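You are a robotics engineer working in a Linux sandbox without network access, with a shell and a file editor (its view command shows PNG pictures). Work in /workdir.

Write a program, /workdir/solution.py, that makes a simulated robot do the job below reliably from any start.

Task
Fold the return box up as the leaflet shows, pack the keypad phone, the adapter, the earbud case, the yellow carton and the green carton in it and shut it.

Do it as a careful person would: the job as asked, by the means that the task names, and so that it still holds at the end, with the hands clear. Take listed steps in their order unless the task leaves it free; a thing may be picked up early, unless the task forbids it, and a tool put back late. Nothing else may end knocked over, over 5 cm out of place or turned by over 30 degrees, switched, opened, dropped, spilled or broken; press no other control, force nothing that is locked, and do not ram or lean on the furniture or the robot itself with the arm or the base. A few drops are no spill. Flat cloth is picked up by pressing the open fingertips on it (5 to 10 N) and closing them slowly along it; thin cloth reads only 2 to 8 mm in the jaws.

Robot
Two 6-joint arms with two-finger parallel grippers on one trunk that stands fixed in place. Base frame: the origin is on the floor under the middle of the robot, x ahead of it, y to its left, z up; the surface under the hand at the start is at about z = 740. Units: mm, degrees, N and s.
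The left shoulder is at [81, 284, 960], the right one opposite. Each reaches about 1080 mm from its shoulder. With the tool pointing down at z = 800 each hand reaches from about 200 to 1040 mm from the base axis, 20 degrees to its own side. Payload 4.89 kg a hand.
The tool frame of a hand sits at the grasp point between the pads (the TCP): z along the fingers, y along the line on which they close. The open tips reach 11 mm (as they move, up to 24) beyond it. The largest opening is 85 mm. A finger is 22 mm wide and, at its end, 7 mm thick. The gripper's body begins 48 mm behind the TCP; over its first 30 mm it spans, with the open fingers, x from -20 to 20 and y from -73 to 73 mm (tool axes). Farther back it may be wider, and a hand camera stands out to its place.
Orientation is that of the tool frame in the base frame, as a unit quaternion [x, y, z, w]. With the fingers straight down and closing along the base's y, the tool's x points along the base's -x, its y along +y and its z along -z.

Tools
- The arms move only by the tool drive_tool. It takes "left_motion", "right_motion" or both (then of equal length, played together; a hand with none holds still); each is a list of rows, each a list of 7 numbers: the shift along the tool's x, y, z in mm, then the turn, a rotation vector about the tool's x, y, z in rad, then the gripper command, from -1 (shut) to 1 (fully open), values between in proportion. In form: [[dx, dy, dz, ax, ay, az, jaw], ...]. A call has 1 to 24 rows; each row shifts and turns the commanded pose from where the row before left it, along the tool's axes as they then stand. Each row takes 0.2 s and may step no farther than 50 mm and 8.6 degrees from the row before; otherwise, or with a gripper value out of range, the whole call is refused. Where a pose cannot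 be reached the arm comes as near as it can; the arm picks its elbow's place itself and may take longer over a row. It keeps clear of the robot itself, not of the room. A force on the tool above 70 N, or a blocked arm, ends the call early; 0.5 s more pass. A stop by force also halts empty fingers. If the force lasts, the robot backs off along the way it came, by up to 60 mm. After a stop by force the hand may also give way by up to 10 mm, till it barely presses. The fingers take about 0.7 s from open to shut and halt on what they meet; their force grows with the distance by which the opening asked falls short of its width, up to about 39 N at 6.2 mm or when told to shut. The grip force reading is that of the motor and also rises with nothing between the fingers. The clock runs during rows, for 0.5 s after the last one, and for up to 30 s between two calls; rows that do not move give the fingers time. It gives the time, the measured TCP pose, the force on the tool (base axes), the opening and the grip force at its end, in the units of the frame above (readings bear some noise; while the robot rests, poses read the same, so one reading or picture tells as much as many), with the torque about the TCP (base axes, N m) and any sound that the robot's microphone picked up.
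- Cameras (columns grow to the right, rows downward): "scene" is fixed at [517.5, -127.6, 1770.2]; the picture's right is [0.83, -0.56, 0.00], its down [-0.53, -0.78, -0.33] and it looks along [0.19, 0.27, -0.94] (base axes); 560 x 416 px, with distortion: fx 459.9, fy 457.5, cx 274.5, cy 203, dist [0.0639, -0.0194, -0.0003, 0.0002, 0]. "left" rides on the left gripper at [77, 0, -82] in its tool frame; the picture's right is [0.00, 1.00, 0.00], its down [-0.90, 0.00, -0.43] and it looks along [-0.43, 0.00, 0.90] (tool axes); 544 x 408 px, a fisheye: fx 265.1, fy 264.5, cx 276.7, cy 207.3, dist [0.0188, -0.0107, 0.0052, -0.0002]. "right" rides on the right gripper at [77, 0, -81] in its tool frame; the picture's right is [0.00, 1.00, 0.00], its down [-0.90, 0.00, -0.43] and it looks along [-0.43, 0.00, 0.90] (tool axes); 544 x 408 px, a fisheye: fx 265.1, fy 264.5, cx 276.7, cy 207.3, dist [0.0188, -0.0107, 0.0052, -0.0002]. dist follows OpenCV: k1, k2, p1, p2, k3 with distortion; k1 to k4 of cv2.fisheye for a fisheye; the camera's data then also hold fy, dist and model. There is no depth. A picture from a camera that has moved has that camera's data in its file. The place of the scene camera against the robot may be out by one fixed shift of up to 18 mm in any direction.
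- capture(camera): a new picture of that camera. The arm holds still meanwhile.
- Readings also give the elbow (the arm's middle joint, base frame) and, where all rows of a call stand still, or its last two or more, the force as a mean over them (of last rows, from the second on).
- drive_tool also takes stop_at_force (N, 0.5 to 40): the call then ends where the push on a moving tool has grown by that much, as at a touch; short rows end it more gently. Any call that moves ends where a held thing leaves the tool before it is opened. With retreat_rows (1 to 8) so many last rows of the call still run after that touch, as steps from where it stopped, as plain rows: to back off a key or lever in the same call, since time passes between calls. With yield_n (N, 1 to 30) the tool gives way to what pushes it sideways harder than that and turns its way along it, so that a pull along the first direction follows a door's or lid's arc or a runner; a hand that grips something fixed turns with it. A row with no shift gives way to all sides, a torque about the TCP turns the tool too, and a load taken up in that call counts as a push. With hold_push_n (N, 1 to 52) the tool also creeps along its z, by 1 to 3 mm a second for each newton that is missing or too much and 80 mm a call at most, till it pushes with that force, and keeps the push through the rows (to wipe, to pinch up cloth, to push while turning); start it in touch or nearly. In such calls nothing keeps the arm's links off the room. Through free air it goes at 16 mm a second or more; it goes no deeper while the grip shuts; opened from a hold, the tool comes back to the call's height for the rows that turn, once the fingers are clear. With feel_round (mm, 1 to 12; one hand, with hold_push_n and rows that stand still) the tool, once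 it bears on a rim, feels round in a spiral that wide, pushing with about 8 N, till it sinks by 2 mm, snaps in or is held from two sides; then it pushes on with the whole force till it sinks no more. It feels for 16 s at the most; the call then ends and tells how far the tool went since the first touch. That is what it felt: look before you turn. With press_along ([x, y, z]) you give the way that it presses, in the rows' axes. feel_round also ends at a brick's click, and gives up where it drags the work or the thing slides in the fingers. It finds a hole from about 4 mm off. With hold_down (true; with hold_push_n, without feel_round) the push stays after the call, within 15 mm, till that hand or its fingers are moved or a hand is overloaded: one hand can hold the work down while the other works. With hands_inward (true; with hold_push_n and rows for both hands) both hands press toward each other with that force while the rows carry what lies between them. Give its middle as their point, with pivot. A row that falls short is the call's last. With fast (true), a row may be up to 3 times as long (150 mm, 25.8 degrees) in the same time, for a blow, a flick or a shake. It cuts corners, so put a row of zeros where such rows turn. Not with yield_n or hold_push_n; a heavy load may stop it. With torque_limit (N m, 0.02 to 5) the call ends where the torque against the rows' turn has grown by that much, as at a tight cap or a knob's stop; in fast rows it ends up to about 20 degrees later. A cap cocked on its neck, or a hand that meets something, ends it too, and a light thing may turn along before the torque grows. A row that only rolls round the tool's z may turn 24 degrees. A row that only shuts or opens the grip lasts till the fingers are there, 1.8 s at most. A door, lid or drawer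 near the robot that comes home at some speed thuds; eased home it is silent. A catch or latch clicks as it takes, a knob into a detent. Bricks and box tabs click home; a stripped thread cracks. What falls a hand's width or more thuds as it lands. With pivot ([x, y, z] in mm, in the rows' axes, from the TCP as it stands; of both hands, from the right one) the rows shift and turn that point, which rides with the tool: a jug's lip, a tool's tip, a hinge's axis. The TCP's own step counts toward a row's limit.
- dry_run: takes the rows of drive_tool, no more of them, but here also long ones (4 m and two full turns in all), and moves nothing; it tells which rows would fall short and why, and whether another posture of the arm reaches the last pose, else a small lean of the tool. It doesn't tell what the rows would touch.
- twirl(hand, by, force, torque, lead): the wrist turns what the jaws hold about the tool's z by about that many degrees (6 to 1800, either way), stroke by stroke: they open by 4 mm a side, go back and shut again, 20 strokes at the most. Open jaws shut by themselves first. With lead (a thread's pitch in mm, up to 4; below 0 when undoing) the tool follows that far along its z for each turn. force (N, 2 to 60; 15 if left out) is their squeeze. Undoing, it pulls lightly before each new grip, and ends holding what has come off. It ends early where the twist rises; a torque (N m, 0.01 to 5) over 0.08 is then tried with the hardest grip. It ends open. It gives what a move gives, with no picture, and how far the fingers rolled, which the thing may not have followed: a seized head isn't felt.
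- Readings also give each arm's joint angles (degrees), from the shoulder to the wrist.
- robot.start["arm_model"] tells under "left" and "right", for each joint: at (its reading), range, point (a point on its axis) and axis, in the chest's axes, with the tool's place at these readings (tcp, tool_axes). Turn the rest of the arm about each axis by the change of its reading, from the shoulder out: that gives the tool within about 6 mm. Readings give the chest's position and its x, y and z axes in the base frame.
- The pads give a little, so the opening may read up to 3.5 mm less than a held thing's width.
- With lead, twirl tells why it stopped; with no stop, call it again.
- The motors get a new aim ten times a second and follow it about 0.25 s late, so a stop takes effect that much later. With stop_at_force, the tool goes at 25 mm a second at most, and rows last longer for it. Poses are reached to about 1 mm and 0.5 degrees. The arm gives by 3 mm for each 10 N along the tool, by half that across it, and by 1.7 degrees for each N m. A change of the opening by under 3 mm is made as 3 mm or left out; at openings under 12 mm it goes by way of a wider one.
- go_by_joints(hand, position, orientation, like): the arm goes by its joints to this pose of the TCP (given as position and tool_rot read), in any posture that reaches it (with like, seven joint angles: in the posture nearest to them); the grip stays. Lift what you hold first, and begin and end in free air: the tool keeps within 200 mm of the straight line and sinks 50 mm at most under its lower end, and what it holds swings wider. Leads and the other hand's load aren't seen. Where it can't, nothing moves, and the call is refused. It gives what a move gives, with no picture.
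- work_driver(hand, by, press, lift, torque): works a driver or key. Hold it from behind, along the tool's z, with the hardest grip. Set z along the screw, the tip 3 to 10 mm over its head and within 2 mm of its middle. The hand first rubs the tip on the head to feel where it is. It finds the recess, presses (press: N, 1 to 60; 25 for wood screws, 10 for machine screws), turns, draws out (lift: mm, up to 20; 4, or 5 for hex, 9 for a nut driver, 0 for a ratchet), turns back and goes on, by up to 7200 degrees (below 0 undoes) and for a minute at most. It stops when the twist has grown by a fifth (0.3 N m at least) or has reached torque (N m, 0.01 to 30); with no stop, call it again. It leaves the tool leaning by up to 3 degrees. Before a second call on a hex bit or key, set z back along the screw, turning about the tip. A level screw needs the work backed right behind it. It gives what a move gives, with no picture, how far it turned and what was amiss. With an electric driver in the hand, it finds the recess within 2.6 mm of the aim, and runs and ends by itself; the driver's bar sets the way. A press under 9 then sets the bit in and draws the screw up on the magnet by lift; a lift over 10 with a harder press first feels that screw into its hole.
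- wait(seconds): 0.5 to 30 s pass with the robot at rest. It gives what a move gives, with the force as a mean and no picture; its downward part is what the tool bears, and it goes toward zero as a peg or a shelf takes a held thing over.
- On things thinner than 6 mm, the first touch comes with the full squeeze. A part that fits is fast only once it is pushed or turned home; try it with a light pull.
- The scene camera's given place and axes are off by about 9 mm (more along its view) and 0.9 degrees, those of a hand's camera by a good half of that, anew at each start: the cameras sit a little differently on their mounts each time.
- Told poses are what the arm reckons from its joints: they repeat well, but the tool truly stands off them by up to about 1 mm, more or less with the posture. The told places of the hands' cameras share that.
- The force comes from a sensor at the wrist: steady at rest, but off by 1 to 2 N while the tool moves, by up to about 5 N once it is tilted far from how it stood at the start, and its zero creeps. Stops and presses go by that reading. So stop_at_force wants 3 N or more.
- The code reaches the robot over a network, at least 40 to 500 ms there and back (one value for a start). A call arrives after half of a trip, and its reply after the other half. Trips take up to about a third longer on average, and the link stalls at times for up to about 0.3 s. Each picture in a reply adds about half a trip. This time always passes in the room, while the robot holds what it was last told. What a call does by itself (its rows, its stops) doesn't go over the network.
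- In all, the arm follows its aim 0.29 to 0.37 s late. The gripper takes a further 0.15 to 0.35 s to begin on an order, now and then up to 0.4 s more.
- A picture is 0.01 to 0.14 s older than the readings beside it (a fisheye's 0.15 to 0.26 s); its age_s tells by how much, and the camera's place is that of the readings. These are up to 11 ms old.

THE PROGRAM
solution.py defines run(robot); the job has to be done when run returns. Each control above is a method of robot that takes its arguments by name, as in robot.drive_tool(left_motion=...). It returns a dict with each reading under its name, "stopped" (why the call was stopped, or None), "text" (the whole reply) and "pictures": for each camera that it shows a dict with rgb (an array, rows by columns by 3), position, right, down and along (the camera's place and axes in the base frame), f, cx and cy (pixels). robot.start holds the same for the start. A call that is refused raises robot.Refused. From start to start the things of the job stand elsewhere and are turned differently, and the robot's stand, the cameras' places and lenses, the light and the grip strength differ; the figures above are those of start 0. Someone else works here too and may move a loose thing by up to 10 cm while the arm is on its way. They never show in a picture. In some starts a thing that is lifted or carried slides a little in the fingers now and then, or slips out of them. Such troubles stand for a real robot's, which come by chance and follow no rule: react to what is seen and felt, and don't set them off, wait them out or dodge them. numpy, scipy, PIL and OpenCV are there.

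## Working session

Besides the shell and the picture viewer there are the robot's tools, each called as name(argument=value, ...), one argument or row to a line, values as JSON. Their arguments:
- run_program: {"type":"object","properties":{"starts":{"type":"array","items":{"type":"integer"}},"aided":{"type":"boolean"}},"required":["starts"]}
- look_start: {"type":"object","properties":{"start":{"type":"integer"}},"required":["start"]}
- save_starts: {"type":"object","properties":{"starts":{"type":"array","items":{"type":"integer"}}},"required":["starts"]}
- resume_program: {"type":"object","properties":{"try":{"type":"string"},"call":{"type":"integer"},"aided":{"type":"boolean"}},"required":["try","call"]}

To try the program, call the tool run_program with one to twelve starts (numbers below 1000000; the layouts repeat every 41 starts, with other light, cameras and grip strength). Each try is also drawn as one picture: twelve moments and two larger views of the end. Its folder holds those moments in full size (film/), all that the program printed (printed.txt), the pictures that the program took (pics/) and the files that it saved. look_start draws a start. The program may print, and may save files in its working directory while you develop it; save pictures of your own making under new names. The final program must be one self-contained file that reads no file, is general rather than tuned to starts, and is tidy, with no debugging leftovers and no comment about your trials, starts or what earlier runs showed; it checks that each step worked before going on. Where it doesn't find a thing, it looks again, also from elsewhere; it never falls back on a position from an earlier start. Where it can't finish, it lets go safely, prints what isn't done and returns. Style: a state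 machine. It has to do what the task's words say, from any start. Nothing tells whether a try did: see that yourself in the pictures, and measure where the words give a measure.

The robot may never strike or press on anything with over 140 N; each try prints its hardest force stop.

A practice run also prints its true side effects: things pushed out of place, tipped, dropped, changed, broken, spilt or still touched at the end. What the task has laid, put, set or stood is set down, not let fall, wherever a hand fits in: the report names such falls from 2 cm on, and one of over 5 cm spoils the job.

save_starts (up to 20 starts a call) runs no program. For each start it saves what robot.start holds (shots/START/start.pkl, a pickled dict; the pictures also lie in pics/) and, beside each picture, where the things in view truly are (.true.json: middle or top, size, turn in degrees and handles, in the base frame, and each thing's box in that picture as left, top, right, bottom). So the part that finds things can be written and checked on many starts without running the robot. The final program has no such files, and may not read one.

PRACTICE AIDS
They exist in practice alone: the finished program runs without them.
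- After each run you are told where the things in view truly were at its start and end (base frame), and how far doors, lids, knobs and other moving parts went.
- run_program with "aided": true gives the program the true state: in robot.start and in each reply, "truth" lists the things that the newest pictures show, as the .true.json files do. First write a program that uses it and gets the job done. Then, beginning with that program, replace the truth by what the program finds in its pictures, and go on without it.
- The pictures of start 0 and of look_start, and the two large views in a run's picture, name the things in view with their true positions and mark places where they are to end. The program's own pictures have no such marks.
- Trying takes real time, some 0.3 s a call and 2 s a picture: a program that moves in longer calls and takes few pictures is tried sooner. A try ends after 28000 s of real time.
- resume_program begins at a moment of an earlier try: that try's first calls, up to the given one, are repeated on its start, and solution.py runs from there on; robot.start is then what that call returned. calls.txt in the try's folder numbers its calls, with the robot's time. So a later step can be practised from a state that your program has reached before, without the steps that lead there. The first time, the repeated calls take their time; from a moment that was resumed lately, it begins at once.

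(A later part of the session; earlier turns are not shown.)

```bash
cd /workdir && sed -n 420,850p solution.py
```

```text
    def silhouette(self, outline, frame):
        """The outline as it is seen from here: the foot of the faces in view and the top of the others."""
        facing = ((frame.to_local(self.place)[:2] - outline.points) * outline.normals).sum(-1) > 0
        return np.column_stack([outline.points, np.where(facing, 0, outline.heights)])

    def edges(self, outline, frame, contrasts, reach):
        """Looks across the outline, within reach pixels, for a step between an (inside, outside) pair of kinds."""
        points = self.silhouette(outline, frame)
        normals = np.column_stack([outline.normals, 0 * outline.heights])
        pixels = self.project(frame.to_base(points))
        along = self.project(frame.to_base(points + np.cross(UP, normals))) - pixels
        across = np.stack([-along[:, 1], along[:, 0]], -1) / (np.linalg.norm(along, axis=1, keepdims=True) + 1e-9)
        across *= np.sign(((self.project(frame.to_base(points + normals)) - pixels) * across).sum(-1))[:, None]
        steps = np.arange(-2 * reach - 14, 2 * reach + 15) / 2
        lines = pixels[:, None] + steps[:, None] * across[:, None]
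        middle, depths = np.arange(14, len(steps) - 14), np.arange(4, 8)[:, None]
        near = np.min([np.where(self.read(self.kinds[inside], lines)[:, middle - depths].mean(1)
                                + self.read(self.kinds[outside], lines)[:, middle + depths].mean(1) > 1.6,
                                abs(steps[middle]) + 100 * rank, np.inf)
                       for rank, (inside, outside) in enumerate(contrasts)], 0)
        found = np.flatnonzero(np.isfinite(near.min(1)))
        colours, at = self.read(self.rgb, lines)[found], middle[near[found].argmin(1)]
        for _ in range(3):
            window = np.take_along_axis(colours, (at[:, None] + np.arange(-6, 7))[..., None], 1)
            within, beyond = window[:, :2].mean(1), window[:, -2:].mean(1)
            contrast = within - beyond
            share = ((window - beyond[:, None]) * contrast[:, None]).sum(-1) / ((contrast ** 2).sum(-1)[:, None] + 1)
            offset = steps[at] + (np.clip(share, 0, 1).sum(1) - 6.5) / 2
            at = np.clip(np.round(2 * (offset - steps[0])).astype(int), 6, len(steps) - 7)
        return found, points[found], pixels[found] + offset[:, None] * across[found], across[found]


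def fit_outline(pictures, outline, frame, contrasts=CARD_EDGES, reaches=(10, 5, 3, 2), calibrate=False):
    """Moves frame till the outline lies on the pictures' edges; with calibrate, corrects the cameras too.

    Returns the frame, and for each point of the outline whether an edge was seen right on it.
    """
    mounts = list({id(picture.mount): picture.mount for picture in pictures}.values()) if calibrate else []
    slots = {id(mount): slice(3 + 6 * k, 9 + 6 * k) for k, mount in enumerate(mounts)}
    guess = np.array([*frame.origin[:2], frame.yaw])
    values = np.concatenate([guess, *mounts])
    for reach in reaches:
        edges = [picture.edges(outline, frame, contrasts, reach) for picture in pictures]

        def misses(trial):
            moved = Frame(*trial[:2], frame.origin[2], trial[2])
            return [((picture.project(moved.to_base(points), trial[slots[id(picture.mount)]] if calibrate else None)
                      - pixels) * across).sum(-1) for picture, (_, points, pixels, across) in zip(pictures, edges)]

        def errors(trial):
            return np.concatenate([*misses(trial), (trial[:3] - guess) / 50,
                                   *(trial[slot] / MOUNT_SPREAD for slot in slots.values())])

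        values = least_squares(errors, values, loss="cauchy", f_scale=reach / 4, x_scale="jac", max_nfev=15).x
        frame = Frame(*values[:2], frame.origin[2], wrap(values[2]))
        for mount in mounts:
            mount[:] = values[slots[id(mount)]]
    seen = np.zeros(len(outline.points), bool)
    for (found, *_), miss in zip(edges, misses(values)):
        seen[found[abs(miss) < 0.65 * reaches[-1]]] = True
    return frame, seen


def pins_down(outline, seen):
    """How many points' worth of edge were seen across the direction in which a fit is least sure."""
    return np.linalg.eigvalsh(outline.normals[seen].T @ outline.normals[seen])[0]


def share_bare(pictures, outline, frame):
    """How much of the rim in view shows bare table, which speaks against the box being there."""
    normals = np.column_stack([outline.normals, 0 * outline.heights])
    table, card = (sum(picture.shows(kind, frame.to_base(picture.silhouette(outline, frame) - 4 * normals)[None]).sum()
                       for picture in pictures) for kind in ("table", "card"))
    return table / (table + card + 1)


def sweep_for_box(pictures, outline, frame):
    """The place round about frame at which the outline best parts card from table."""
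    shifts = np.array([(x, y, 0) for x in range(-120, 121, 8) for y in range(-120, 121, 8)])
    normals = np.column_stack([outline.normals, 0 * outline.heights])
    trials = []
    for yaw in frame.yaw + np.arange(-40, 41, 4):
        turned, score = Frame(*frame.origin, yaw), 0
        for picture in pictures[-4:]:
            rim = picture.silhouette(outline, turned)
            inner, outer = (turned.to_base(rim + depth * normals)[::3] + shifts[:, None] for depth in (-8, 8))
            score += (picture.shows("card", inner) * picture.shows("table", outer)).sum(1)
        trials.append((score.max(), Frame(*(frame.origin + shifts[score.argmax()]), yaw)))
    return max(trials, key=lambda trial: trial[0])[1]


def search_blank(pictures):
    """Finds the flat blank anywhere on the table; returns its frame and the share of its rim that was seen."""
    table, card = (sum(picture.mapped(kind, CARD) for picture in pictures) for kind in ("table", "card"))
    table, card = (layer / np.maximum(table + card, 1) for layer in (table, card))
    half = int(300 / CELL)
    best = []
    for yaw in range(-180, 180, 4):
        inside = np.zeros((2 * half + 1, 2 * half + 1), np.uint8)
        corners = Frame(0, 0, 0, yaw).to_base(BLANK_SHAPE)[:, 1::-1] / CELL + half
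        cv2.fillPoly(inside, [np.round(corners).astype(np.int32)], 1)
        ring = np.float32(cv2.dilate(inside, np.ones((7, 7))) - inside)
        inside = np.float32(inside) / inside.sum()
        score = (cv2.filter2D(table, -1, ring / ring.sum() - 6 * inside, borderType=cv2.BORDER_CONSTANT)
                 + cv2.filter2D(card, -1, inside / 2, borderType=cv2.BORDER_CONSTANT))
        best.append((score.max(), yaw, GRID[np.unravel_index(score.argmax(), score.shape)]))
    first = max(best, key=lambda entry: entry[0])
    second = max((entry for entry in best if abs(wrap(entry[1] - first[1])) > 150), key=lambda entry: entry[0])
    outline = box_outline(both(*FLAT_BLANK))
    fits = [max((fit_outline([picture], outline, Frame(*place, TABLE_Z, yaw))
                 for picture in pictures), key=lambda fit: fit[1].sum()) for _, yaw, place in (first, second)]
    frame, seen = max(fits, key=lambda fit: fit[1].sum())
    return frame, seen.mean()


class Item:
    """A thing to be packed: its looks, its place in the box, and where it was last seen."""

    def __init__(self, name, size, radius, colour, grip_axis, berth, berth_closing, marks=None):
        self.name, self.size, self.colour = name, size, colour
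        self.marks = marks  # points of its top that are bright, and points that are plain
        self.grip_axis, self.berth, self.berth_closing = grip_axis, berth, berth_closing
        self.berth_yaw = berth_closing + 90 * grip_axis
        self.shape = rounded_shape(size, radius)
        self.outline = outline_of([([*self.shape, self.shape[0]], size[2] - radius / 8)], 3.0, 1.0)
        self.contrasts = (("thing", "table"), ("darker", "lighter") if colour == "black" else (colour, "not " + colour))
        self.frame = None
        self.packed = False
        self.attempts = 0  # at gripping it where it lies

    def footprint(self):
        return self.frame.to_base(self.shape)

    def berth_in(self, box):
        return Frame(*box.to_base((*self.berth, CARD)), box.yaw + self.berth_yaw)

    def lies_in_berth(self, box):
        """Whether it stands out of its berth by no more than the others can spare."""
        spread = [abs(box.to_local(frame.to_base(self.shape))[:, :2] - self.berth).max(0)
                  for frame in (self.frame, self.berth_in(box))]
        return (spread[0] - spread[1] < (10, 8)).all()

    def shows_marks(self, picture, frame, shifts):
        """For each shift of the frame, how plainly the item's marks show, either way round; 0 if it has none."""
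        if not self.marks:
            return np.zeros(len(shifts))
        bright, plain = ([picture.shows("bright mark", frame.to_base(np.concatenate(points, 1) * [1, way, 1])
                                        + shifts[:, None]).mean(1) for way in (-1, 1)] for points in self.marks)
        return np.maximum(np.subtract(bright, plain).max(0), 0)

    def fit(self, picture, frame):
        """The item's frame near this one, and the share of its outline that bears the fit out."""
        reach = int(np.clip(round(3.4 * picture.focal[0] / np.linalg.norm(picture.place - frame.origin)), 2, 5))
        contrasts = self.contrasts[:1] if self.colour == "black" else self.contrasts  # shadows would mislead it
        frame, seen = fit_outline([picture], self.outline, frame, contrasts, (reach + 2, reach, reach))
        rim = picture.silhouette(self.outline, frame)
        rim[:, :2] -= 5 * self.outline.normals
        tinted = picture.shows(self.colour, frame.to_base(rim)[None]).mean()
        worst_side = min(seen[self.outline.normals @ ray(angle) > 0.7].mean() for angle in range(0, 360, 90))
        marked, = self.shows_marks(picture, frame, np.zeros((1, 3)))
        return frame, max((2 * seen.mean() + worst_side) / 3, marked) * (tinted > 0.25)

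    def clues(self, picture, region, floor):
        """Places in this region of the map at which the item's colour shows."""
        patches = np.uint8((picture.mapped(self.colour, floor - TABLE_Z + self.size[2] / 2) > 0.5) & region)
        patches = cv2.morphologyEx(patches, cv2.MORPH_CLOSE, np.ones((3, 3)))
        _, labels, stats, middles = cv2.connectedComponentsWithStats(patches)
        areas = stats[:, cv2.CC_STAT_AREA] * CELL ** 2 / (self.size[0] * self.size[1])
        for label in range(1, len(areas)):
            if 0.2 < areas[label] < 3:
                yield GRID[0, 0] + CELL * middles[label, ::-1]
            if areas[label] > 1.5 and self.colour == "black" and region.mean() < 0.03:  # it may lie in a shadow
                yield from GRID[::8, ::8][cv2.dilate(np.uint8(labels == label), np.ones((3, 3)))[::8, ::8] > 0]

    def sweep(self, picture, around, spacing, turns):
        """Tries the outline in a lattice of places and at these turns; returns the best score and its frame."""
        shifts = spacing * patch(range(-6, 7), range(-6, 7))[0]
        normals = np.column_stack([self.outline.normals, 0 * self.outline.heights])
        trials = []
        for turn in turns:
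            frame = Frame(*around.origin, around.yaw + turn)
            rim = picture.silhouette(self.outline, frame)
            inner, outer = (picture.project(frame.to_base(rim + depth * normals)[::2] + shifts[:, None])
                            for depth in (-2.5, 3.5))
            steps = [picture.read(picture.kinds[inside], inner) + picture.read(picture.kinds[outside], outer) - 1
                     for inside, outside in self.contrasts]
            score = ((np.clip(steps, -1, 1).sum(0) + picture.read(picture.kinds[self.colour], inner)).mean(1)
                     + 2 * self.shows_marks(picture, frame, shifts))
            trials.append((score.max(), Frame(*(frame.origin + shifts[score.argmax()]), frame.yaw)))
        return max(trials, key=lambda trial: trial[0])

    def search(self, picture, region, floor=TABLE_Z):
        """The best fit within this region of the map, and its score."""
        guesses = sorted((self.sweep(picture, Frame(*clue, floor, 0), 3, range(0, 180, 9))
                          for clue in self.clues(picture, region, floor)), key=lambda guess: -guess[0])
        fits = [self.fit(picture, self.sweep(picture, guess, 1, quarter + np.arange(-6, 7, 3))[1])
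                for _, guess in guesses[:4] for quarter in (0, 90)]
        return max(fits, key=lambda fit: round(fit[1], 2), default=(None, 0.0))


def things_to_pack():
    """In the order of packing. Those of the back row are gripped across the box, those of the front row along it."""
    prongs_and_print = ([patch((-6.4, 6.4), (5.5, 9.5, 13.5, 17.5), (18,)), patch((-9, -3, 3, 9), (-11,), (18,))],
                        [patch((-13, 0, 13), (7, 16), (18,)), patch((-6.4, 6.4), (-4, 0), (18,))])
    return [Item("keypad phone", (44, 98, 17), 7, "blue", 0, (48, 27), 90),
            Item("adapter", (36, 44, 18), 4, "black", 1, (3, -22), 0, prongs_and_print),
            Item("earbud case", (48, 42, 18), 15, "pink", 0, (71, -22), 0),
            Item("yellow carton", (38, 72, 18), 1, "yellow", 0, (-55, 29), 90),
            Item("green carton", (38, 56, 17), 1, "green", 1, (-67, -21), 0)]


def table_top(pictures, blank):
    """The cells of the map that are table, bare or under the blank or a small thing, and the x of its near edge."""
    bare = np.uint8(np.max([picture.mapped("table", 0) for picture in pictures], 0) > 0.5)
    bare = cv2.morphologyEx(cv2.morphologyEx(bare, cv2.MORPH_CLOSE, np.ones((3, 3))), cv2.MORPH_OPEN, np.ones((3, 3)))
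    _, labels, stats, _ = cv2.connectedComponentsWithStats(bare)
    bare = np.isin(labels, 1 + np.flatnonzero(stats[1:, cv2.CC_STAT_AREA] * CELL ** 2 > 30000))
    columns = bare.any(0) & (abs(GRID[0, :, 1]) < 450)
    if not columns.any():
        raise Trouble("the table isn't in view")
    edge = np.percentile(GRID[bare[:, columns].argmax(0), 0, 0], 25)
    top = np.uint8(bare | on_map(blank, margin=8))
    top = cv2.morphologyEx(top, cv2.MORPH_CLOSE, cv2.getStructuringElement(cv2.MORPH_ELLIPSE, (21, 21)))
    return (top > 0) & (GRID[..., 0] >= edge), edge


# --------------------------------------------------------------------------------------------- folding

RESTING_TILT = 41.0  # between tray and lid, once the back wall is creased


def wall_point(wall, top, inner, distance, push=0.0):
    """(Y, z) on the inner wall's outer face, or push deep in it, for these angles of the three front creases."""
    links = ((41.1, wall), (6.7, wall + top), (distance, wall + top + inner), (1.5 - push, wall + top + inner - 90))
    return [-60.6, 1.5] + sum(length * ray(angle) for length, angle in links) * [-1, 1]


def lid_point(back, lid, distance):
    """(Y, z) on the lid's outer face for these angles of the two back creases."""
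    return [60.6, 1.5] + 41 * ray(back) + distance * ray(back + lid) + 1.5 * ray(back + lid - 90)


def height_over(arm, pose):
    return arm.pose.place[2] - pose.place[2]


def feel_table(arm, pose_at):
    """The height at which the fingertips meet the table; 0 beyond its edge. pose_at takes their height."""
    floor = height_over(arm, pose_at(0)) if arm.touch(pose_at(-4), 3) else 0.0
    if floor > 2.5:
        raise Trouble("something lies beside the blank's edge")
    return floor


def slide_blank(rig, course, heading):
    """Takes the flat blank lightly between a fingertip of each hand and guides it through the frames of course.

    heading is the way, in the box frame, from the left finger's edge to the right one's.
    """
    edges = {0: (161.8, 25), 90: (0, 246), 180: (-161.8, 25), 270: (0, -146.5)}
    floors = dict.fromkeys(rig.arms, 0.0)

    def pose_at(arm, box, out, z):
        edge = Frame(*box.to_base(edges[(heading + 90 - 90 * arm.side) % 360]), box.yaw + heading)
        return edge.finger((out * arm.side, 0, floors[arm] + z), 0, (0, -12), (-arm.side, -1))

    def paths(*stations):
        return {arm: [pose_at(arm, *station) for station in stations] for arm in rig.arms}

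    first, last = course[0], course[-1]
    rig.travel(paths((first, 9, 90), (first, 9, 25)))
    for arm in rig.arms:
        floors[arm] = feel_table(arm, lambda z: pose_at(arm, first, 9, z))
    rig.move(paths((first, 9, 1), (first, -2, 1)), step=3, dwell=1)
    rig.move(paths(*((box, -2, 1) for box in course)), dwell=2)
    rig.move(paths((last, 3, 1), (last, 8, 3), (last, 8, 70)))


def bear_on(arm, pose_at, height, force):
    """Sets the fingertips on card that lies at this height, and keeps pressing; pose_at takes their height."""
    arm.travel(pose_at(max(height + 50, 90)))
    arm.move(pose_at(height + 21))
    if not arm.touch(pose_at(height - 10)) or abs(height_over(arm, pose_at(height))) > 8:
        raise Trouble("the card isn't where it should be held")
    arm.hold_down(force)


def hold_flat(arm, box, spot):
    """Holds the blank on the table at this spot of the arm's own half, the wrist leaning out of the other's way."""
    x, y, spin = spot
    bear_on(arm, lambda z: box.finger((x * arm.side, y, z), spin * arm.side, (20 * arm.side, 0), (arm.side, 0)),
            CARD, 40)


def hold_front_wall(arm, box):
    bear_on(arm, lambda z: box.finger((20 * arm.side, -52, z), 0, (0, -42), (0, 1)), 50, 20)


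def catch_edge(arm, pose_at, edge, force):
    """Presses the side of a fingertip on the cut edge of a flat panel, so that friction can lift the panel.

    pose_at takes the finger's distance out and its height. Returns both as they are then, and whether
    the edge was felt.
    """
    arm.travel(pose_at(edge + 7, 70))
    arm.move(pose_at(edge + 7, 22))
    floor = feel_table(arm, lambda z: pose_at(edge + 7, z))
    outward, unloaded = pose_at(1, 0).place - pose_at(0, 0).place, arm.force
    arm.move(pose_at(edge + 7, floor - 0.6), pose_at(edge + 2, floor - 0.6), step=3)
    for depth in force / SIDE_STIFFNESS + 0.3 + np.arange(0, 9, 2):
        arm.move(pose_at(edge - depth, floor - 0.6), step=3)
        if (arm.force - unloaded) @ outward > force - 2:
            return edge - depth, floor, True
    return edge - force / SIDE_STIFFNESS, floor, False


def fold_over(arm, pose_at, length, force, last):
    """Turns a panel from flat over to the angle last; returns the finger's pose for any angle.

    pose_at takes the finger's distance from the crease and its height. A first small lift leaves
    the edge standing off the table, so that the finger then gets a safe hold under it.
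    """
    def arc(angle):
        if angle > 90:
            out, z = (length - 6) * ray(angle) + 1.5 * ray(angle - 90)
            return pose_at(out, floor + 1.5 + z)
        preload = (length - reach) * np.interp(angle, [0, 30, 60], [1, 0.9, 0])
        return pose_at(length * cos(angle) + 1.5 * sin(angle) - preload,
                       floor + min(length * (sin(angle) - angle / 320) - 0.5, 0.75 * length))

    reach, floor, _ = catch_edge(arm, pose_at, length, force)
    arm.move(*[arc(angle) for angle in (0, 2, 5, 8, 12, 16, 22, 27, 32)], dwell=5)
    arm.move(pose_at(length + 6, floor + 12), pose_at(length + 6, floor - 0.3), pose_at(length + 2, floor - 0.3),
             arc(0), step=4)
    angles = (4, 10, 16, 22, 30, 40, 50, 60, 75, 90, 105, 120, 135, 150, 160)
    arm.move(*[arc(angle) for angle in angles if angle < last], arc(last))
    return arc


def beside(arm, box, crease, y):
    """The finger's pose beside a side wall or wing, for a distance from its crease and a height."""
    return lambda out, z: box.finger((arm.side * (crease + out), y, z), 90 * arm.side, rim=(-arm.side, 0))


def crease_side(arm, box):
    """Presses the side wall far over and for long: it springs back by nearly half, and has to stand upright."""
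    arc = fold_over(arm, beside(arm, box, 121.6, 0), 40.2, 9, 145)
    arm.hold_down(26)
    arm.rig.wait(10)
    arm.take_aim_from_reading()
    arm.holding_down = False
    arm.move(arc(135), arc(120), arc(100), shifted(arc(90), UP * 20), shifted(arc(60), UP * 35))


def crease_wing(arm, box):
    arc = fold_over(arm, beside(arm, box, 117.1, 162), 32.9, 11, 178)
    arm.move(arm.aim, dwell=15)
    arm.move(arc(150), arc(135), arc(120), arc(100), shifted(arc(80), UP * 25), shifted(arc(80), UP * 45))


def crease_flap(arm, box):
    """Creases the flap only lightly: it holds the lid shut by springing against the front wall.

    On a distant table the wrist leans farther toward its shoulder, to make up the reach.
    """
    def pose_at(out, z):
        return box.finger((75 * arm.side, 212.6 + out, z), 0, (outward * arm.side, -inward), (arm.side, -1))

    outward, inward = (np.interp(box.origin[0], [708, 730, 775], leans) for leans in ([22, 30, 30], [10, 12, 24]))
    arc = fold_over(arm, pose_at, 33.4, 15, 110)
    loaded = arm.force
    arm.move(arc(90), arc(70), arc(50), shifted(arc(35), UP * 15), shifted(arc(50), UP * 60))
    if np.linalg.norm(loaded - arm.force) < 2.5:
        raise Trouble("the flap slipped off the finger")


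def crease_ear(arm, box, end):
    """Sweeps the front (end -1) or back (end 1) ear of a standing side wall in and far round.

    The finger rises and draws outward on the way, which keeps the ear's tip up out of the tab's slot.
    """
    def pose_at(angle, above=0):
        normal = ray(angle)
        radius, z, lean = (np.interp(angle, [45, 110, 140], values) for values in ([37, 27, 33], [6, 16, 6], [8, 8, 0]))
        place = [121.6, 57.2] + radius * ray(angle + 90) + normal * (1.4 + abs(normal) @ FINGER_HALF)
        return box.finger((*place * [arm.side, end], z + above), 90 * arm.side, (lean * arm.side, 0))

    arm.travel(pose_at(-75, 55))
    arm.move(pose_at(-75, 10), *[pose_at(angle) for angle in range(-75, 46, 15)])
    if arm.move(*[pose_at(angle) for angle in (60, 75, 90, 105, 120, 135)], stop_at_force=10):
        arm.move(pose_at(60), pose_at(30))
        raise Trouble("an ear caught on something")
    arm.move(pose_at(150), pose_at(158), dwell=10 if end > 0 else 5)
    arm.move(*[pose_at(angle) for angle in (140, 120, 100, 80, 60)], pose_at(60, 55))


def lift_front_wall(arm, box):
    """Lifts the front wall by the inner wall's side edge, so that it stays high enough for a finger to get under it."""
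    def pose_at(out, floor, angle=0):
        bend = np.interp(angle, [0, 10, 25, 55], [0, 2.5, 5, 6])
        y, z = wall_point(angle, bend, bend, 21)
        return box.finger((arm.side * out, y, floor + z), 90 * arm.side, rim=(-arm.side, 1))

    reach, floor, felt = catch_edge(arm, pose_at, 116.8, 12)
    if not felt:
        return arm.move(pose_at(130, floor), pose_at(130, floor + 70))
    angles = (1, 3, 5, 8, 12, 16, 20, 25, 30, 37, 45, 52, 60, 68, 76, 82, 88)
    arm.move(*[pose_at(reach - min(angle, 20) / 20, floor - 0.5, angle) for angle in (*angles, 80, 70, 60, 50)],
             pose_at(130, floor + 5, 50), pose_at(130, floor + 45, 50))


def leave_front_wall(rig, hands):
    """Opens wide before rising, so that a wall that springs back can't cling between the fingers."""
    rig.move({hand: [hand.pose._replace(opening=70)] for hand in hands}, dwell=3)
    rig.move({hand: [shifted(hand.aim, UP * 70)] for hand in hands})


def roll_front_wall(arm, box):
    """One finger stands the front wall up, the other rolls the inner wall over the ears."""
    def jaws(front, rear):
        return box.jaws(40 * arm.side, front, rear, arm.side)

    def push(wall, top, inner, opening, depth=0):
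        lower = np.interp(wall + top + inner, [125, 145], [1, 0])
        rear = wall_point(wall, top, inner, 27 + 3 * lower, depth) - 7 * lower * ray(45)
        return jaws(rear - opening * ray(45), rear)

    arm.travel(jaws((-165, 70), (-155, 80)))
    arm.move(jaws((-168, 8), (-158, 18)), push(17, 0, 0, 14))
    unloaded = arm.force
```

```bash
cd /workdir && sed -n 850,1280p solution.py
```

```text
    unloaded = arm.force
    stages = ((30, 0, 0, 14), (42, 0, 0, 14), (55, 3, 2, 18), (70, 6, 4, 24),
              (85, 8, 7, 30, 1), (88, 20, 10, 36, 2), (86, 35, 12, 38, 2), (84, 50, 12, 40, 2))
    arm.move(*[push(*stage) for stage in stages])
    if np.linalg.norm(arm.force - unloaded) < 2.5:
        raise Trouble("the front wall isn't on the fingers")
    for front, *rear in ((-67, -34, 53), (-67, -38, 50), (-67, -40, 48), (-66, -38, 43), (-64.5, -36, 36.5),
                         (-63.6, -35, 30), (-63.6, -36.5, 25), (-63.6, -39.5, 21.5)):
        arm.move(jaws((front, 20), rear))
        if arm.force[2] > 28:
            leave_front_wall(arm.rig, [arm])
            raise Trouble("the inner wall doesn't go down")
    arm.move(*[jaws((-62.6, z), (-34, z)) for z in (20, 12, 4)], step=4)


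def pinch_front_wall(arm, helper, box):
    """Squeezes the inner wall home. Its tabs scrape over the bottom, so a weak grip needs the other hand's help."""
    def helping(z, opening):
        return box.finger((80 * helper.side, -63.5 + max(opening, 13) / 2, z), 90 * helper.side,
                          (12 * helper.side, 0), (helper.side, 0))._replace(opening=opening)

    for opening in (22, 17, 13, 0):
        pose = box.jaws(40 * arm.side, (-62.6, 4), (max(opening, 9) - 62.6, 4), arm.side)
        arm.move(pose._replace(opening=opening), dwell=3)
    hands = [arm]
    if 11.5 < arm.width < 25:
        hands.append(helper)
        arm.move(pose._replace(place=arm.pose.place, opening=0))
        helper.lift(70)
        helper.travel(helping(75, 34))
        helper.move(shifted(helping(75, 34), box.turn.apply([0, -3, 0])))
        if not helper.touch(helping(4, 30), 20):
            helper.move(helping(4, 20), dwell=3)
            helper.move(helping(4, 0), dwell=5)
            arm.rig.move({hand: [shifted(hand.aim, box.turn.apply([0, -2, 0]))] for hand in hands}, dwell=5)
    home = arm.width < 11.5
    leave_front_wall(arm.rig, hands)
    if not home:
        raise Trouble("the inner wall doesn't go home")


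def seat_tabs(arm, box, x):
    """Presses the top of the rolled wall, which drives its tabs into their slots."""
    def pose_at(z):
        return box.finger((x, -52, z), 90 * arm.side)

    arm.travel(pose_at(70))
    arm.move(pose_at(56))
    if arm.touch(pose_at(38)) and arm.rig.clicks < 2:
        arm.move(shifted(arm.aim, -7 * UP), step=2)
    arm.move(pose_at(70))


def tray_point(tilt, ahead, above):
    """(Y, z) of the point that lies so far ahead of and above the back wall's crease while the tray is level."""
    return [60.6, 1.5] + ahead * ray(180 - tilt) + above * ray(90 - tilt)


def crease_back_wall(arm, box):
    """With the lid held flat, pushes the tray up till it is square to the back wall. It then stays half tipped."""
    def pose_at(tilt, out):
        return box.finger((40 * arm.side, *tray_point(tilt, 122.1 + out, 32)), 0, (0, tilt / 2 - 45), (0, 1))

    arm.travel(pose_at(50, 50), pose_at(20, 40), pose_at(0, 15))
    arm.touch(pose_at(0, -4))
    tilts = (0, 2, 4, 7, 10, 15, 20, 25, 30, 37, 45, 52, 60, 68, 76, 82, 88)
    arm.move(*[pose_at(tilt, -4) for tilt in tilts], dwell=10)
    arm.move(*[pose_at(tilt, -3) for tilt in (80, 72, 64, 56)], pose_at(50, -1), pose_at(45, 2), pose_at(45, 40))


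def level_tray(arm, box):
    """Takes the tipped tray by a side wall and sets it down on its bottom, which raises the lid."""
    def pose_at(tilt, opening, back=0):
        turn = box.attitude(0, (0, tilt - 21))
        return Pose(box.to_base((121.2 * arm.side, *tray_point(tilt, 75, 42))) - turn.apply(UP * back), turn, opening)

    arm.travel(pose_at(RESTING_TILT, 30, 110), pose_at(RESTING_TILT, 30, 40))
    if arm.touch(pose_at(RESTING_TILT, 30), 5):
        raise Trouble("the side wall isn't where it should be")
    arm.grip(0)
    if not 1 < arm.width < 7:
        raise Trouble("the side wall isn't in the fingers")
    arm.move(*[pose_at(tilt, 0) for tilt in np.linspace(RESTING_TILT, 0, 12)], dwell=2)
    if arm.width < 1:
        raise Trouble("the side wall slipped out of the fingers")
    arm.grip(26)
    arm.move(pose_at(0, 26, 40), shifted(pose_at(0, 26, 40), UP * 60))


def lid_finger(box, point, x=5, lean=(22, 0)):
    return box.finger((x, *point), 0, lean, (1, -1))


def swing_lid(arm, box, creased):
    """Pushes the lid over from behind till it hangs two thirds shut, then keeps it there from near its hinge.

    A lid that is creased already would fold before the back wall is up, so the wall itself is pushed then.
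    """
    reaching = (28, -np.interp(box.origin[0], [705, 775], [0, 18]))
    arm.travel(lid_finger(box, (100, 190), 40, reaching))
    arm.move(*[lid_finger(box, point, 40, reaching) for point in ((185, 170), (185, 85))])
    if creased:
        arm.move(*[lid_finger(box, point, 105, (35, 10)) for point in ((150, 60), (110, 25), (85, 25), (63, 30))])
        arm.move(*[lid_finger(box, lid_point(90, 58, distance) - [1, 1], x, (lean, 12))
                   for distance, x, lean in ((0, 100, 35), (12, 80, 30), (26, 40, 25))], step=10)
    else:
        arm.move(*[lid_finger(box, lid_point(back, 0, 111) - [0, 15], x, (lean, 0))
                   for back, x, lean in ((55, 40, 28), (65, 30, 26), (75, 20, 24), (85, 10, 22))])
        arm.move(*[lid_finger(box, lid_point(90, lid, distance))
                   for lid, distance in ((0, 95), (10, 90), (20, 85), (30, 80), (40, 80), (50, 80), (60, 80))])
        arm.move(lid_finger(box, lid_point(90, 60, 60) - [0, 1], lean=(22, 5)))
    arm.move(lid_finger(box, lid_point(90, 62, 40) - [0, 3], lean=(22, 12)))


def tuck_flap(left, right, box):
    """The left finger bends the flap in behind the front wall while the right one lowers the lid."""
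    def tucking(y, z):
        return box.finger((0, y, z), 0, (-23, -4), (-1, 1))

    def lowering(depth):
        return lid_finger(box, lid_point(90, 67, 40) - [0, depth], lean=(22, 12))

    left.take_aim_from_reading()
    left.holding_down = False
    left.move(*[shifted(left.aim, box.turn.apply(shift)) for shift in ([0, -15, 15], [0, -40, 25])])
    right.move(lowering(3))
    left.travel(tucking(-85, 61))
    left.move(*[tucking(*point) for point in ((-68, 61), (-62, 54), (-56, 49), (-50, 48), (-43, 48))], step=5)
    right.move(lowering(6), lowering(10), lowering(14), step=2)
    left.move(tucking(-60, 52), tucking(-66, 80), step=10)
    left.move(tucking(-34, 80), tucking(-34, 70))
    left.touch(tucking(-34, 42), 12)
    right.take_aim_from_reading()
    right.move(shifted(right.aim, UP * 10), shifted(right.aim, box.turn.apply([80, 0, 80])))
    left.rig.wait(4)
    left.move(tucking(-34, 50), tucking(-34, 80), step=4)


def carry(arm, way, end):
    """Takes the load along the way and lowers it toward end; tells whether it got all the way down."""
    width = arm.width
    for pose in way:
        arm.travel(pose._replace(opening=0))
        if arm.width < width - 6:
            raise Trouble(f"the {arm.load.name} slipped out of the fingers")
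    arm.touch(shifted(end, -5 * UP)._replace(opening=0), 4)
    if arm.width < width - 6:
        raise Trouble(f"the {arm.load.name} slipped out of the fingers")
    return height_over(arm, end) < 9


def release(arm):
    arm.load = None
    arm.grip(min(arm.width + 10, FULL_OPENING))
    arm.move(shifted(arm.aim, UP * 30), shifted(arm.aim, UP * 85))


def draw_along(arm, pose, shift):
    """Sets the fingertips on a thing's top, at about this pose, and draws it by shift."""
    if not arm.touch(shifted(pose, -12 * UP), 3):
        raise Trouble("there is nothing under the fingertips")
    down = [float(value) for value in arm.aim.turn.inv().apply(-UP)]
    arm.move(*[arm.aim] * 5, shifted(arm.aim, shift), step=5, hold_push_n=5, press_along=down)
    arm.lift(70)


# --------------------------------------------------------------------------------------------- the job

BLANK_MIDDLE = (0, 48)
WORK_ZONE = np.array([(135, -180), (200, -110), (200, 200), (135, 280),  # where the fingers work on the box
                      (-135, 280), (-200, 200), (-200, -110), (-135, -180)])
TRAY = np.array([(-124, -63), (124, -63), (124, 62), (-124, 62)])
TRAY_RIMS = both("raised front", "raised side")
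UNDER_FRONT_WALL = patch(range(-60, 101, 20), (-58, -52, -46))  # table that is bared while the tray is tipped
ON_BOTTOM, ON_LID = (52, 10, 0), (20, 160, 90)  # X, Y and spin of a hand that holds the blank down
VIEWS = {ON_BOTTOM: (80, 10, 180, 0), ON_LID: (80, 60, 200, -14)}  # the other fingertips' X, Y, z and lean
OVER_TRAY = (0, 40, 200, 0)

# The right half of the box as blocks: from X, to X, from Y, to Y and height.
FLAT_BLOCKS = ((0, 162, -110, 110, 4), (0, 150, -150, 246, 4))
HALF_FOLDED_BLOCKS = (*FLAT_BLOCKS, (0, 124, -110, 110, 118), (0, 122, 110, 246, 36))
OPEN_BLOCKS = ((119.5, 128, -63, 60, 43), (0, 124, -63, -51.5, 46), (82, 124, 55, 64, 43), (100, 126, 85, 195, 150),
               (0, 122, 62, 80, 22), (0, 122, 80, 105, 47), (0, 122, 105, 130, 72), (0, 122, 130, 195, 150))

STEER_SLANT = 52.0   # how far the line between the hands may turn from the base's y
GRIP_HEIGHT = 4.5    # of the fingertips over the foot of a gripped thing
CARRY_HEIGHT = 49.0  # of a thing's foot over the table as it passes over the walls

Grasp = namedtuple("Grasp", "arm axis pose hover")
Block = namedtuple("Block", "frame low high")


def hand_points(pose):
    """Points on the skin of a hand's fingers, body and camera."""
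    half, tip = pose.opening / 2, tip_reach(pose.opening)
    parts = [patch((-11, 0, 11), (-half - wide, half + wide), (tip - back,))
             for back, wide in ((0, 0), (0, 8), (15, 11), (25, 16), (35, 22))]
    parts += [patch((-20, 20), range(-72, 73, 24), (-48,)), patch((55, 77, 100), (-25, 0, 25), (-62, -100))]
    return pose.place + pose.turn.apply(np.concatenate(parts, 1)[0])


def swept_by_hand(poses):
    """Points that the hand passes through on its way through these poses."""
    return np.concatenate([hand_points(pose._replace(place=place)) for leg in zip(poses, poses[1:]) for pose in leg
                           for place in np.linspace(leg[0].place, leg[1].place, 12)])


def box_blocks(frame, halves, spare=0.0):
    return [Block(frame, (min(x0 * side, x1 * side) - spare, y0 - spare, -np.inf),
                  (max(x0 * side, x1 * side) + spare, y1 + spare, height))
            for x0, x1, y0, y1, height in halves for side in (-1, 1)]


def item_block(item):
    half = np.array(item.size[:2]) / 2 + 3
    return Block(item.frame, (*-half, -np.inf), (*half, item.size[2]))


def strikes(points, block):
    local = block.frame.to_local(points)
    return ((local > block.low) & (local < block.high)).all(1).any()


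def cells_of(points):
    cells = np.round((points[:, :2] - GRID[0, 0]) / CELL).astype(int)
    return tuple(np.clip(cells, 0, np.array(GRID.shape[:2]) - 1).T)


class Job:
    """The state machine. Each state does one step, checks it and returns the name of the next state."""

    STEPS = {
        "survey": "finding the blank and the things",
        "regroup": "looking the table over again",
        "clear": "clearing room for the blank",
        "steer": "sliding the blank in front of the robot",
        "sides": "folding up the sides",
        "ears": "folding in the ears",
        "front_wall": "rolling the front wall in",
        "back_wall": "folding up the back wall",
        "flap": "folding the lid's flap",
        "wings": "folding the lid's wings",
        "level": "setting the tray down",
        "pack": "packing the things",
        "shut": "shutting the lid",
    }
    WORK_ON_BLANK = ("steer", "sides", "ears", "front_wall", "back_wall", "flap", "wings")
    VISITS_ALLOWED = Counter(regroup=4, clear=30, steer=8, pack=30) + Counter(dict.fromkeys(STEPS, 5))

    def __init__(self, robot):
        self.rig = Rig(robot)
        self.left, self.right = self.rig.arms
        self.mounts = {arm.name: np.zeros(6) for arm in self.rig.arms}
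        self.items = things_to_pack()
        self.rims = both(*FLAT_BLANK, "flat front wall", "flat back wall")  # those that show against the table
        self.done = set()  # the folds made so far
        self.stands_open = False  # on its bottom, with the lid raised
        self.box = self.goal = self.table = self.spot_held = None
        self.state, self.state_after_clearing = "survey", "steer"

    def run(self):
        visits = Counter()
        while self.state:
            visits[self.state] += 1
            if visits[self.state] > self.VISITS_ALLOWED[self.state]:
                self.let_go()
                return self.report()
            try:
                self.state = self.step()
            except (Trouble, self.rig.robot.Refused) as trouble:
                print(f"Trouble in {self.STEPS[self.state]}: {trouble}")
                if not self.let_go():
                    return self.report()
                if self.state in self.WORK_ON_BLANK:
                    self.state, self.state_after_clearing = "regroup", "steer" if self.lies_flat() else self.state
        print("The box is folded, packed and shut.")

    def step(self):
        return getattr(self, self.state)()

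    def report(self):
        steps = list(self.STEPS)
        first = self.state_after_clearing if self.state in ("regroup", "clear") else self.state
        print("Not done:", "; ".join(self.STEPS[state] for state in steps[steps.index(first):] if state != "regroup"))
        print("Not in the box:", ", ".join(item.name for item in self.items if not item.packed) or "nothing")

    def lies_flat(self):
        return both("side") <= self.rims

    # Hands

    def withdraw(self, *arms):
        """Lifts the hands and takes them out to their sides, unless they are there."""
        rests = {arm: [Pose(np.array([560.0, -380 * arm.side, 980]), attitude(), 0)] for arm in arms}
        rests = {arm: path for arm, path in rests.items() if np.linalg.norm(arm.aim.place - path[0].place) > 5}
        for arm in rests:
            if arm.holding_down or arm.aim.place[2] < TABLE_Z + 100:
                arm.lift(max(TABLE_Z + 105 - arm.pose.place[2], 20))
            if arm.aim.place[2] < TABLE_Z + 180:
                x, y, _ = arm.aim.place
                arm.travel(arm.aim._replace(place=np.array([min(x, 850), y, TABLE_Z + 185])))
        if rests:
            self.rig.travel(rests)

    def let_go(self):
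        """Sets down or frees whatever the hands have, and withdraws them; tells whether that worked."""
        for _ in range(3):
            try:
                self.rig.wait(1)
                for arm in sorted(self.rig.arms, key=lambda arm: arm.holding_down):
                    arm.take_aim_from_reading()
                    item, arm.load = arm.load, None
                    if item:
                        item.frame = Frame(*arm.aim.place[:2], TABLE_Z, item.frame.yaw)
                    if arm.aim.opening == 0 and arm.width > 1:
                        if item and arm.width > 14:
                            arm.touch(shifted(arm.aim, UP * min(TABLE_Z + 22 - arm.aim.place[2], -1)))
                        arm.grip(min(arm.width + 12, FULL_OPENING))
                    self.withdraw(arm)
                return True
            except (Trouble, self.rig.robot.Refused) as trouble:
                print("Trouble in letting go:", trouble)
        return False

    # Eyes

    def look(self, *arms):
        self.rig.wait(0.5)
        return [Picture(self.rig.robot.capture(camera=arm.name)["pictures"][arm.name], self.mounts[arm.name])
                for arm in arms]

    def overviews(self):
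        """Yields ever more pictures of the whole table, from ever other places."""
        pictures = []
        for views in (((620, 250, 1080, 0, 0), (760, 270, 1050, 0, -24)),
                      ((600, 330, 1020, 70, 0), (780, 330, 1000, 70, -10)),
                      ((520, 170, 1100, 0, -15), (700, 400, 1000, -40, -20))):
            for x, y, z, spin, lean in views:
                self.rig.travel({arm: [Pose(np.array([x, -y * arm.side, z], float),
                                            attitude(spin * arm.side, (lean, 0)), 0)] for arm in self.rig.arms})
                pictures += self.look(*self.rig.arms)
            yield pictures

    def fit_box(self, pictures):
        """Brings the box's frame up to date; tells whether the pictures showed the box."""
        outline = box_outline(self.rims)
        for guess in (lambda: self.box, lambda: sweep_for_box(pictures, outline, self.box)):
            frame, seen = fit_outline(pictures, outline, guess())
            if pins_down(outline, seen) > 6 and share_bare(pictures, outline, frame) < 0.1:
                self.box = frame
                return True
        return False

    def viewpoint(self, arm, view):
        x, y, z, lean = view
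        squared = Frame(*self.box.to_base(BLANK_MIDDLE), self.goal.yaw)
        return arm.within_reach(squared.finger((x * arm.side, y - BLANK_MIDDLE[1], z), 0, (0, lean)))

    def watch_box(self, arm, view):
        """Looks at the box from above with this hand, and returns the picture."""
        for farther in ((0, 0, 0, 0), (40, -30, 50, 0), (90, 10, 70, 0)):
            arm.travel(*self.way_over_lid(arm.aim, self.viewpoint(arm, np.add(view, farther))))
            pictures = self.look(arm)
            if self.fit_box(pictures):
                return pictures[0]
        if not any(other.holding_down for other in self.rig.arms):
            self.withdraw(arm)
            if any(self.fit_box(pictures) for pictures in self.overviews()):
                raise Trouble("the box was moved")
        raise Trouble("the box can't be made out")

    def shows_table(self, picture, points, side=1):
        """Whether no card hides the table at or behind these points of the box's frame, so far as the table goes."""
        points = self.box.to_base(points[0] * [side, 1, 1])
        rays = points - picture.place
        behind = picture.place + rays * (TABLE_Z - picture.place[2]) / rays[:, 2:]
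        points = points[None, self.table[cells_of(behind - [6, 0, 0])]]
        if not points.size:
            return True
        return picture.shows("table", points).mean() > 0.4 and picture.shows("card", points).mean() < 0.15

    def around(self, item, region):
        """The region without the other items, in whose dark parts a black item might be seen by mistake."""
        others = [other.footprint() for other in self.items if other is not item and other.frame]
        return region & ~on_map(*others, margin=12) if item.colour == "black" else region

    def find_item(self, item, pictures):
        """Looks for the item all over the table in these pictures; tells whether it is there."""
        fits = [(*item.search(picture, self.around(item, self.table)), picture) for picture in pictures]
        fits = [(score - np.linalg.norm(picture.place - frame.origin) / 2500, frame)
                for frame, score, picture in fits if score > (0.62 if item.colour == "black" else 0.3)]
        if fits:
            item.frame = max(fits, key=lambda fit: fit[0])[1]
        return bool(fits)

    def search_table(self, items, pictures):
        """Looks for the items in these pictures, then from ever other places; returns those that it doesn't find."""
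        missing = [item for item in items if not self.find_item(item, pictures)]
        if missing:
            self.withdraw(*self.rig.arms)
            for pictures in self.overviews():
                missing = [item for item in missing if not self.find_item(item, pictures)]
                if not missing:
                    break
            self.withdraw(*self.rig.arms)
        return missing

    def find_items(self, items, pictures=()):
        if missing := self.search_table(items, pictures):
            raise Trouble("not found: " + ", ".join(item.name for item in missing))

    def in_tray(self, item, margin=0.0):
        return self.stands_open and (abs(self.box.to_local(item.frame.origin)[:2]) < TRAY[2] + margin).all()

    def inspect(self, item, picture):
        """Finds an item that was set or has fallen in the tray, and notes whether it lies in its berth."""
        tray = on_map(self.box.to_base(TRAY))
        frame, score = item.search(picture, tray, TABLE_Z + CARD)
        if item.colour == "black" and score < 0.55:
            if not item.packed and self.search_table([item], [picture]):
                print(f"The {item.name} fell over the box and isn't on the table: it is taken to lie in the box.")
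                item.packed = True
        elif not frame:
            item.packed = False
            self.find_items([item], [picture])
            item.packed = item.lies_in_berth(self.box)
        elif score > 0.5 or not item.packed:
            item.frame = frame
            item.packed = item.lies_in_berth(self.box)
            beneath = on_map(*(other.footprint() for other in self.items if other.packed and other is not item))
            if not item.packed and beneath[cells_of(frame.origin[None])].all():
```

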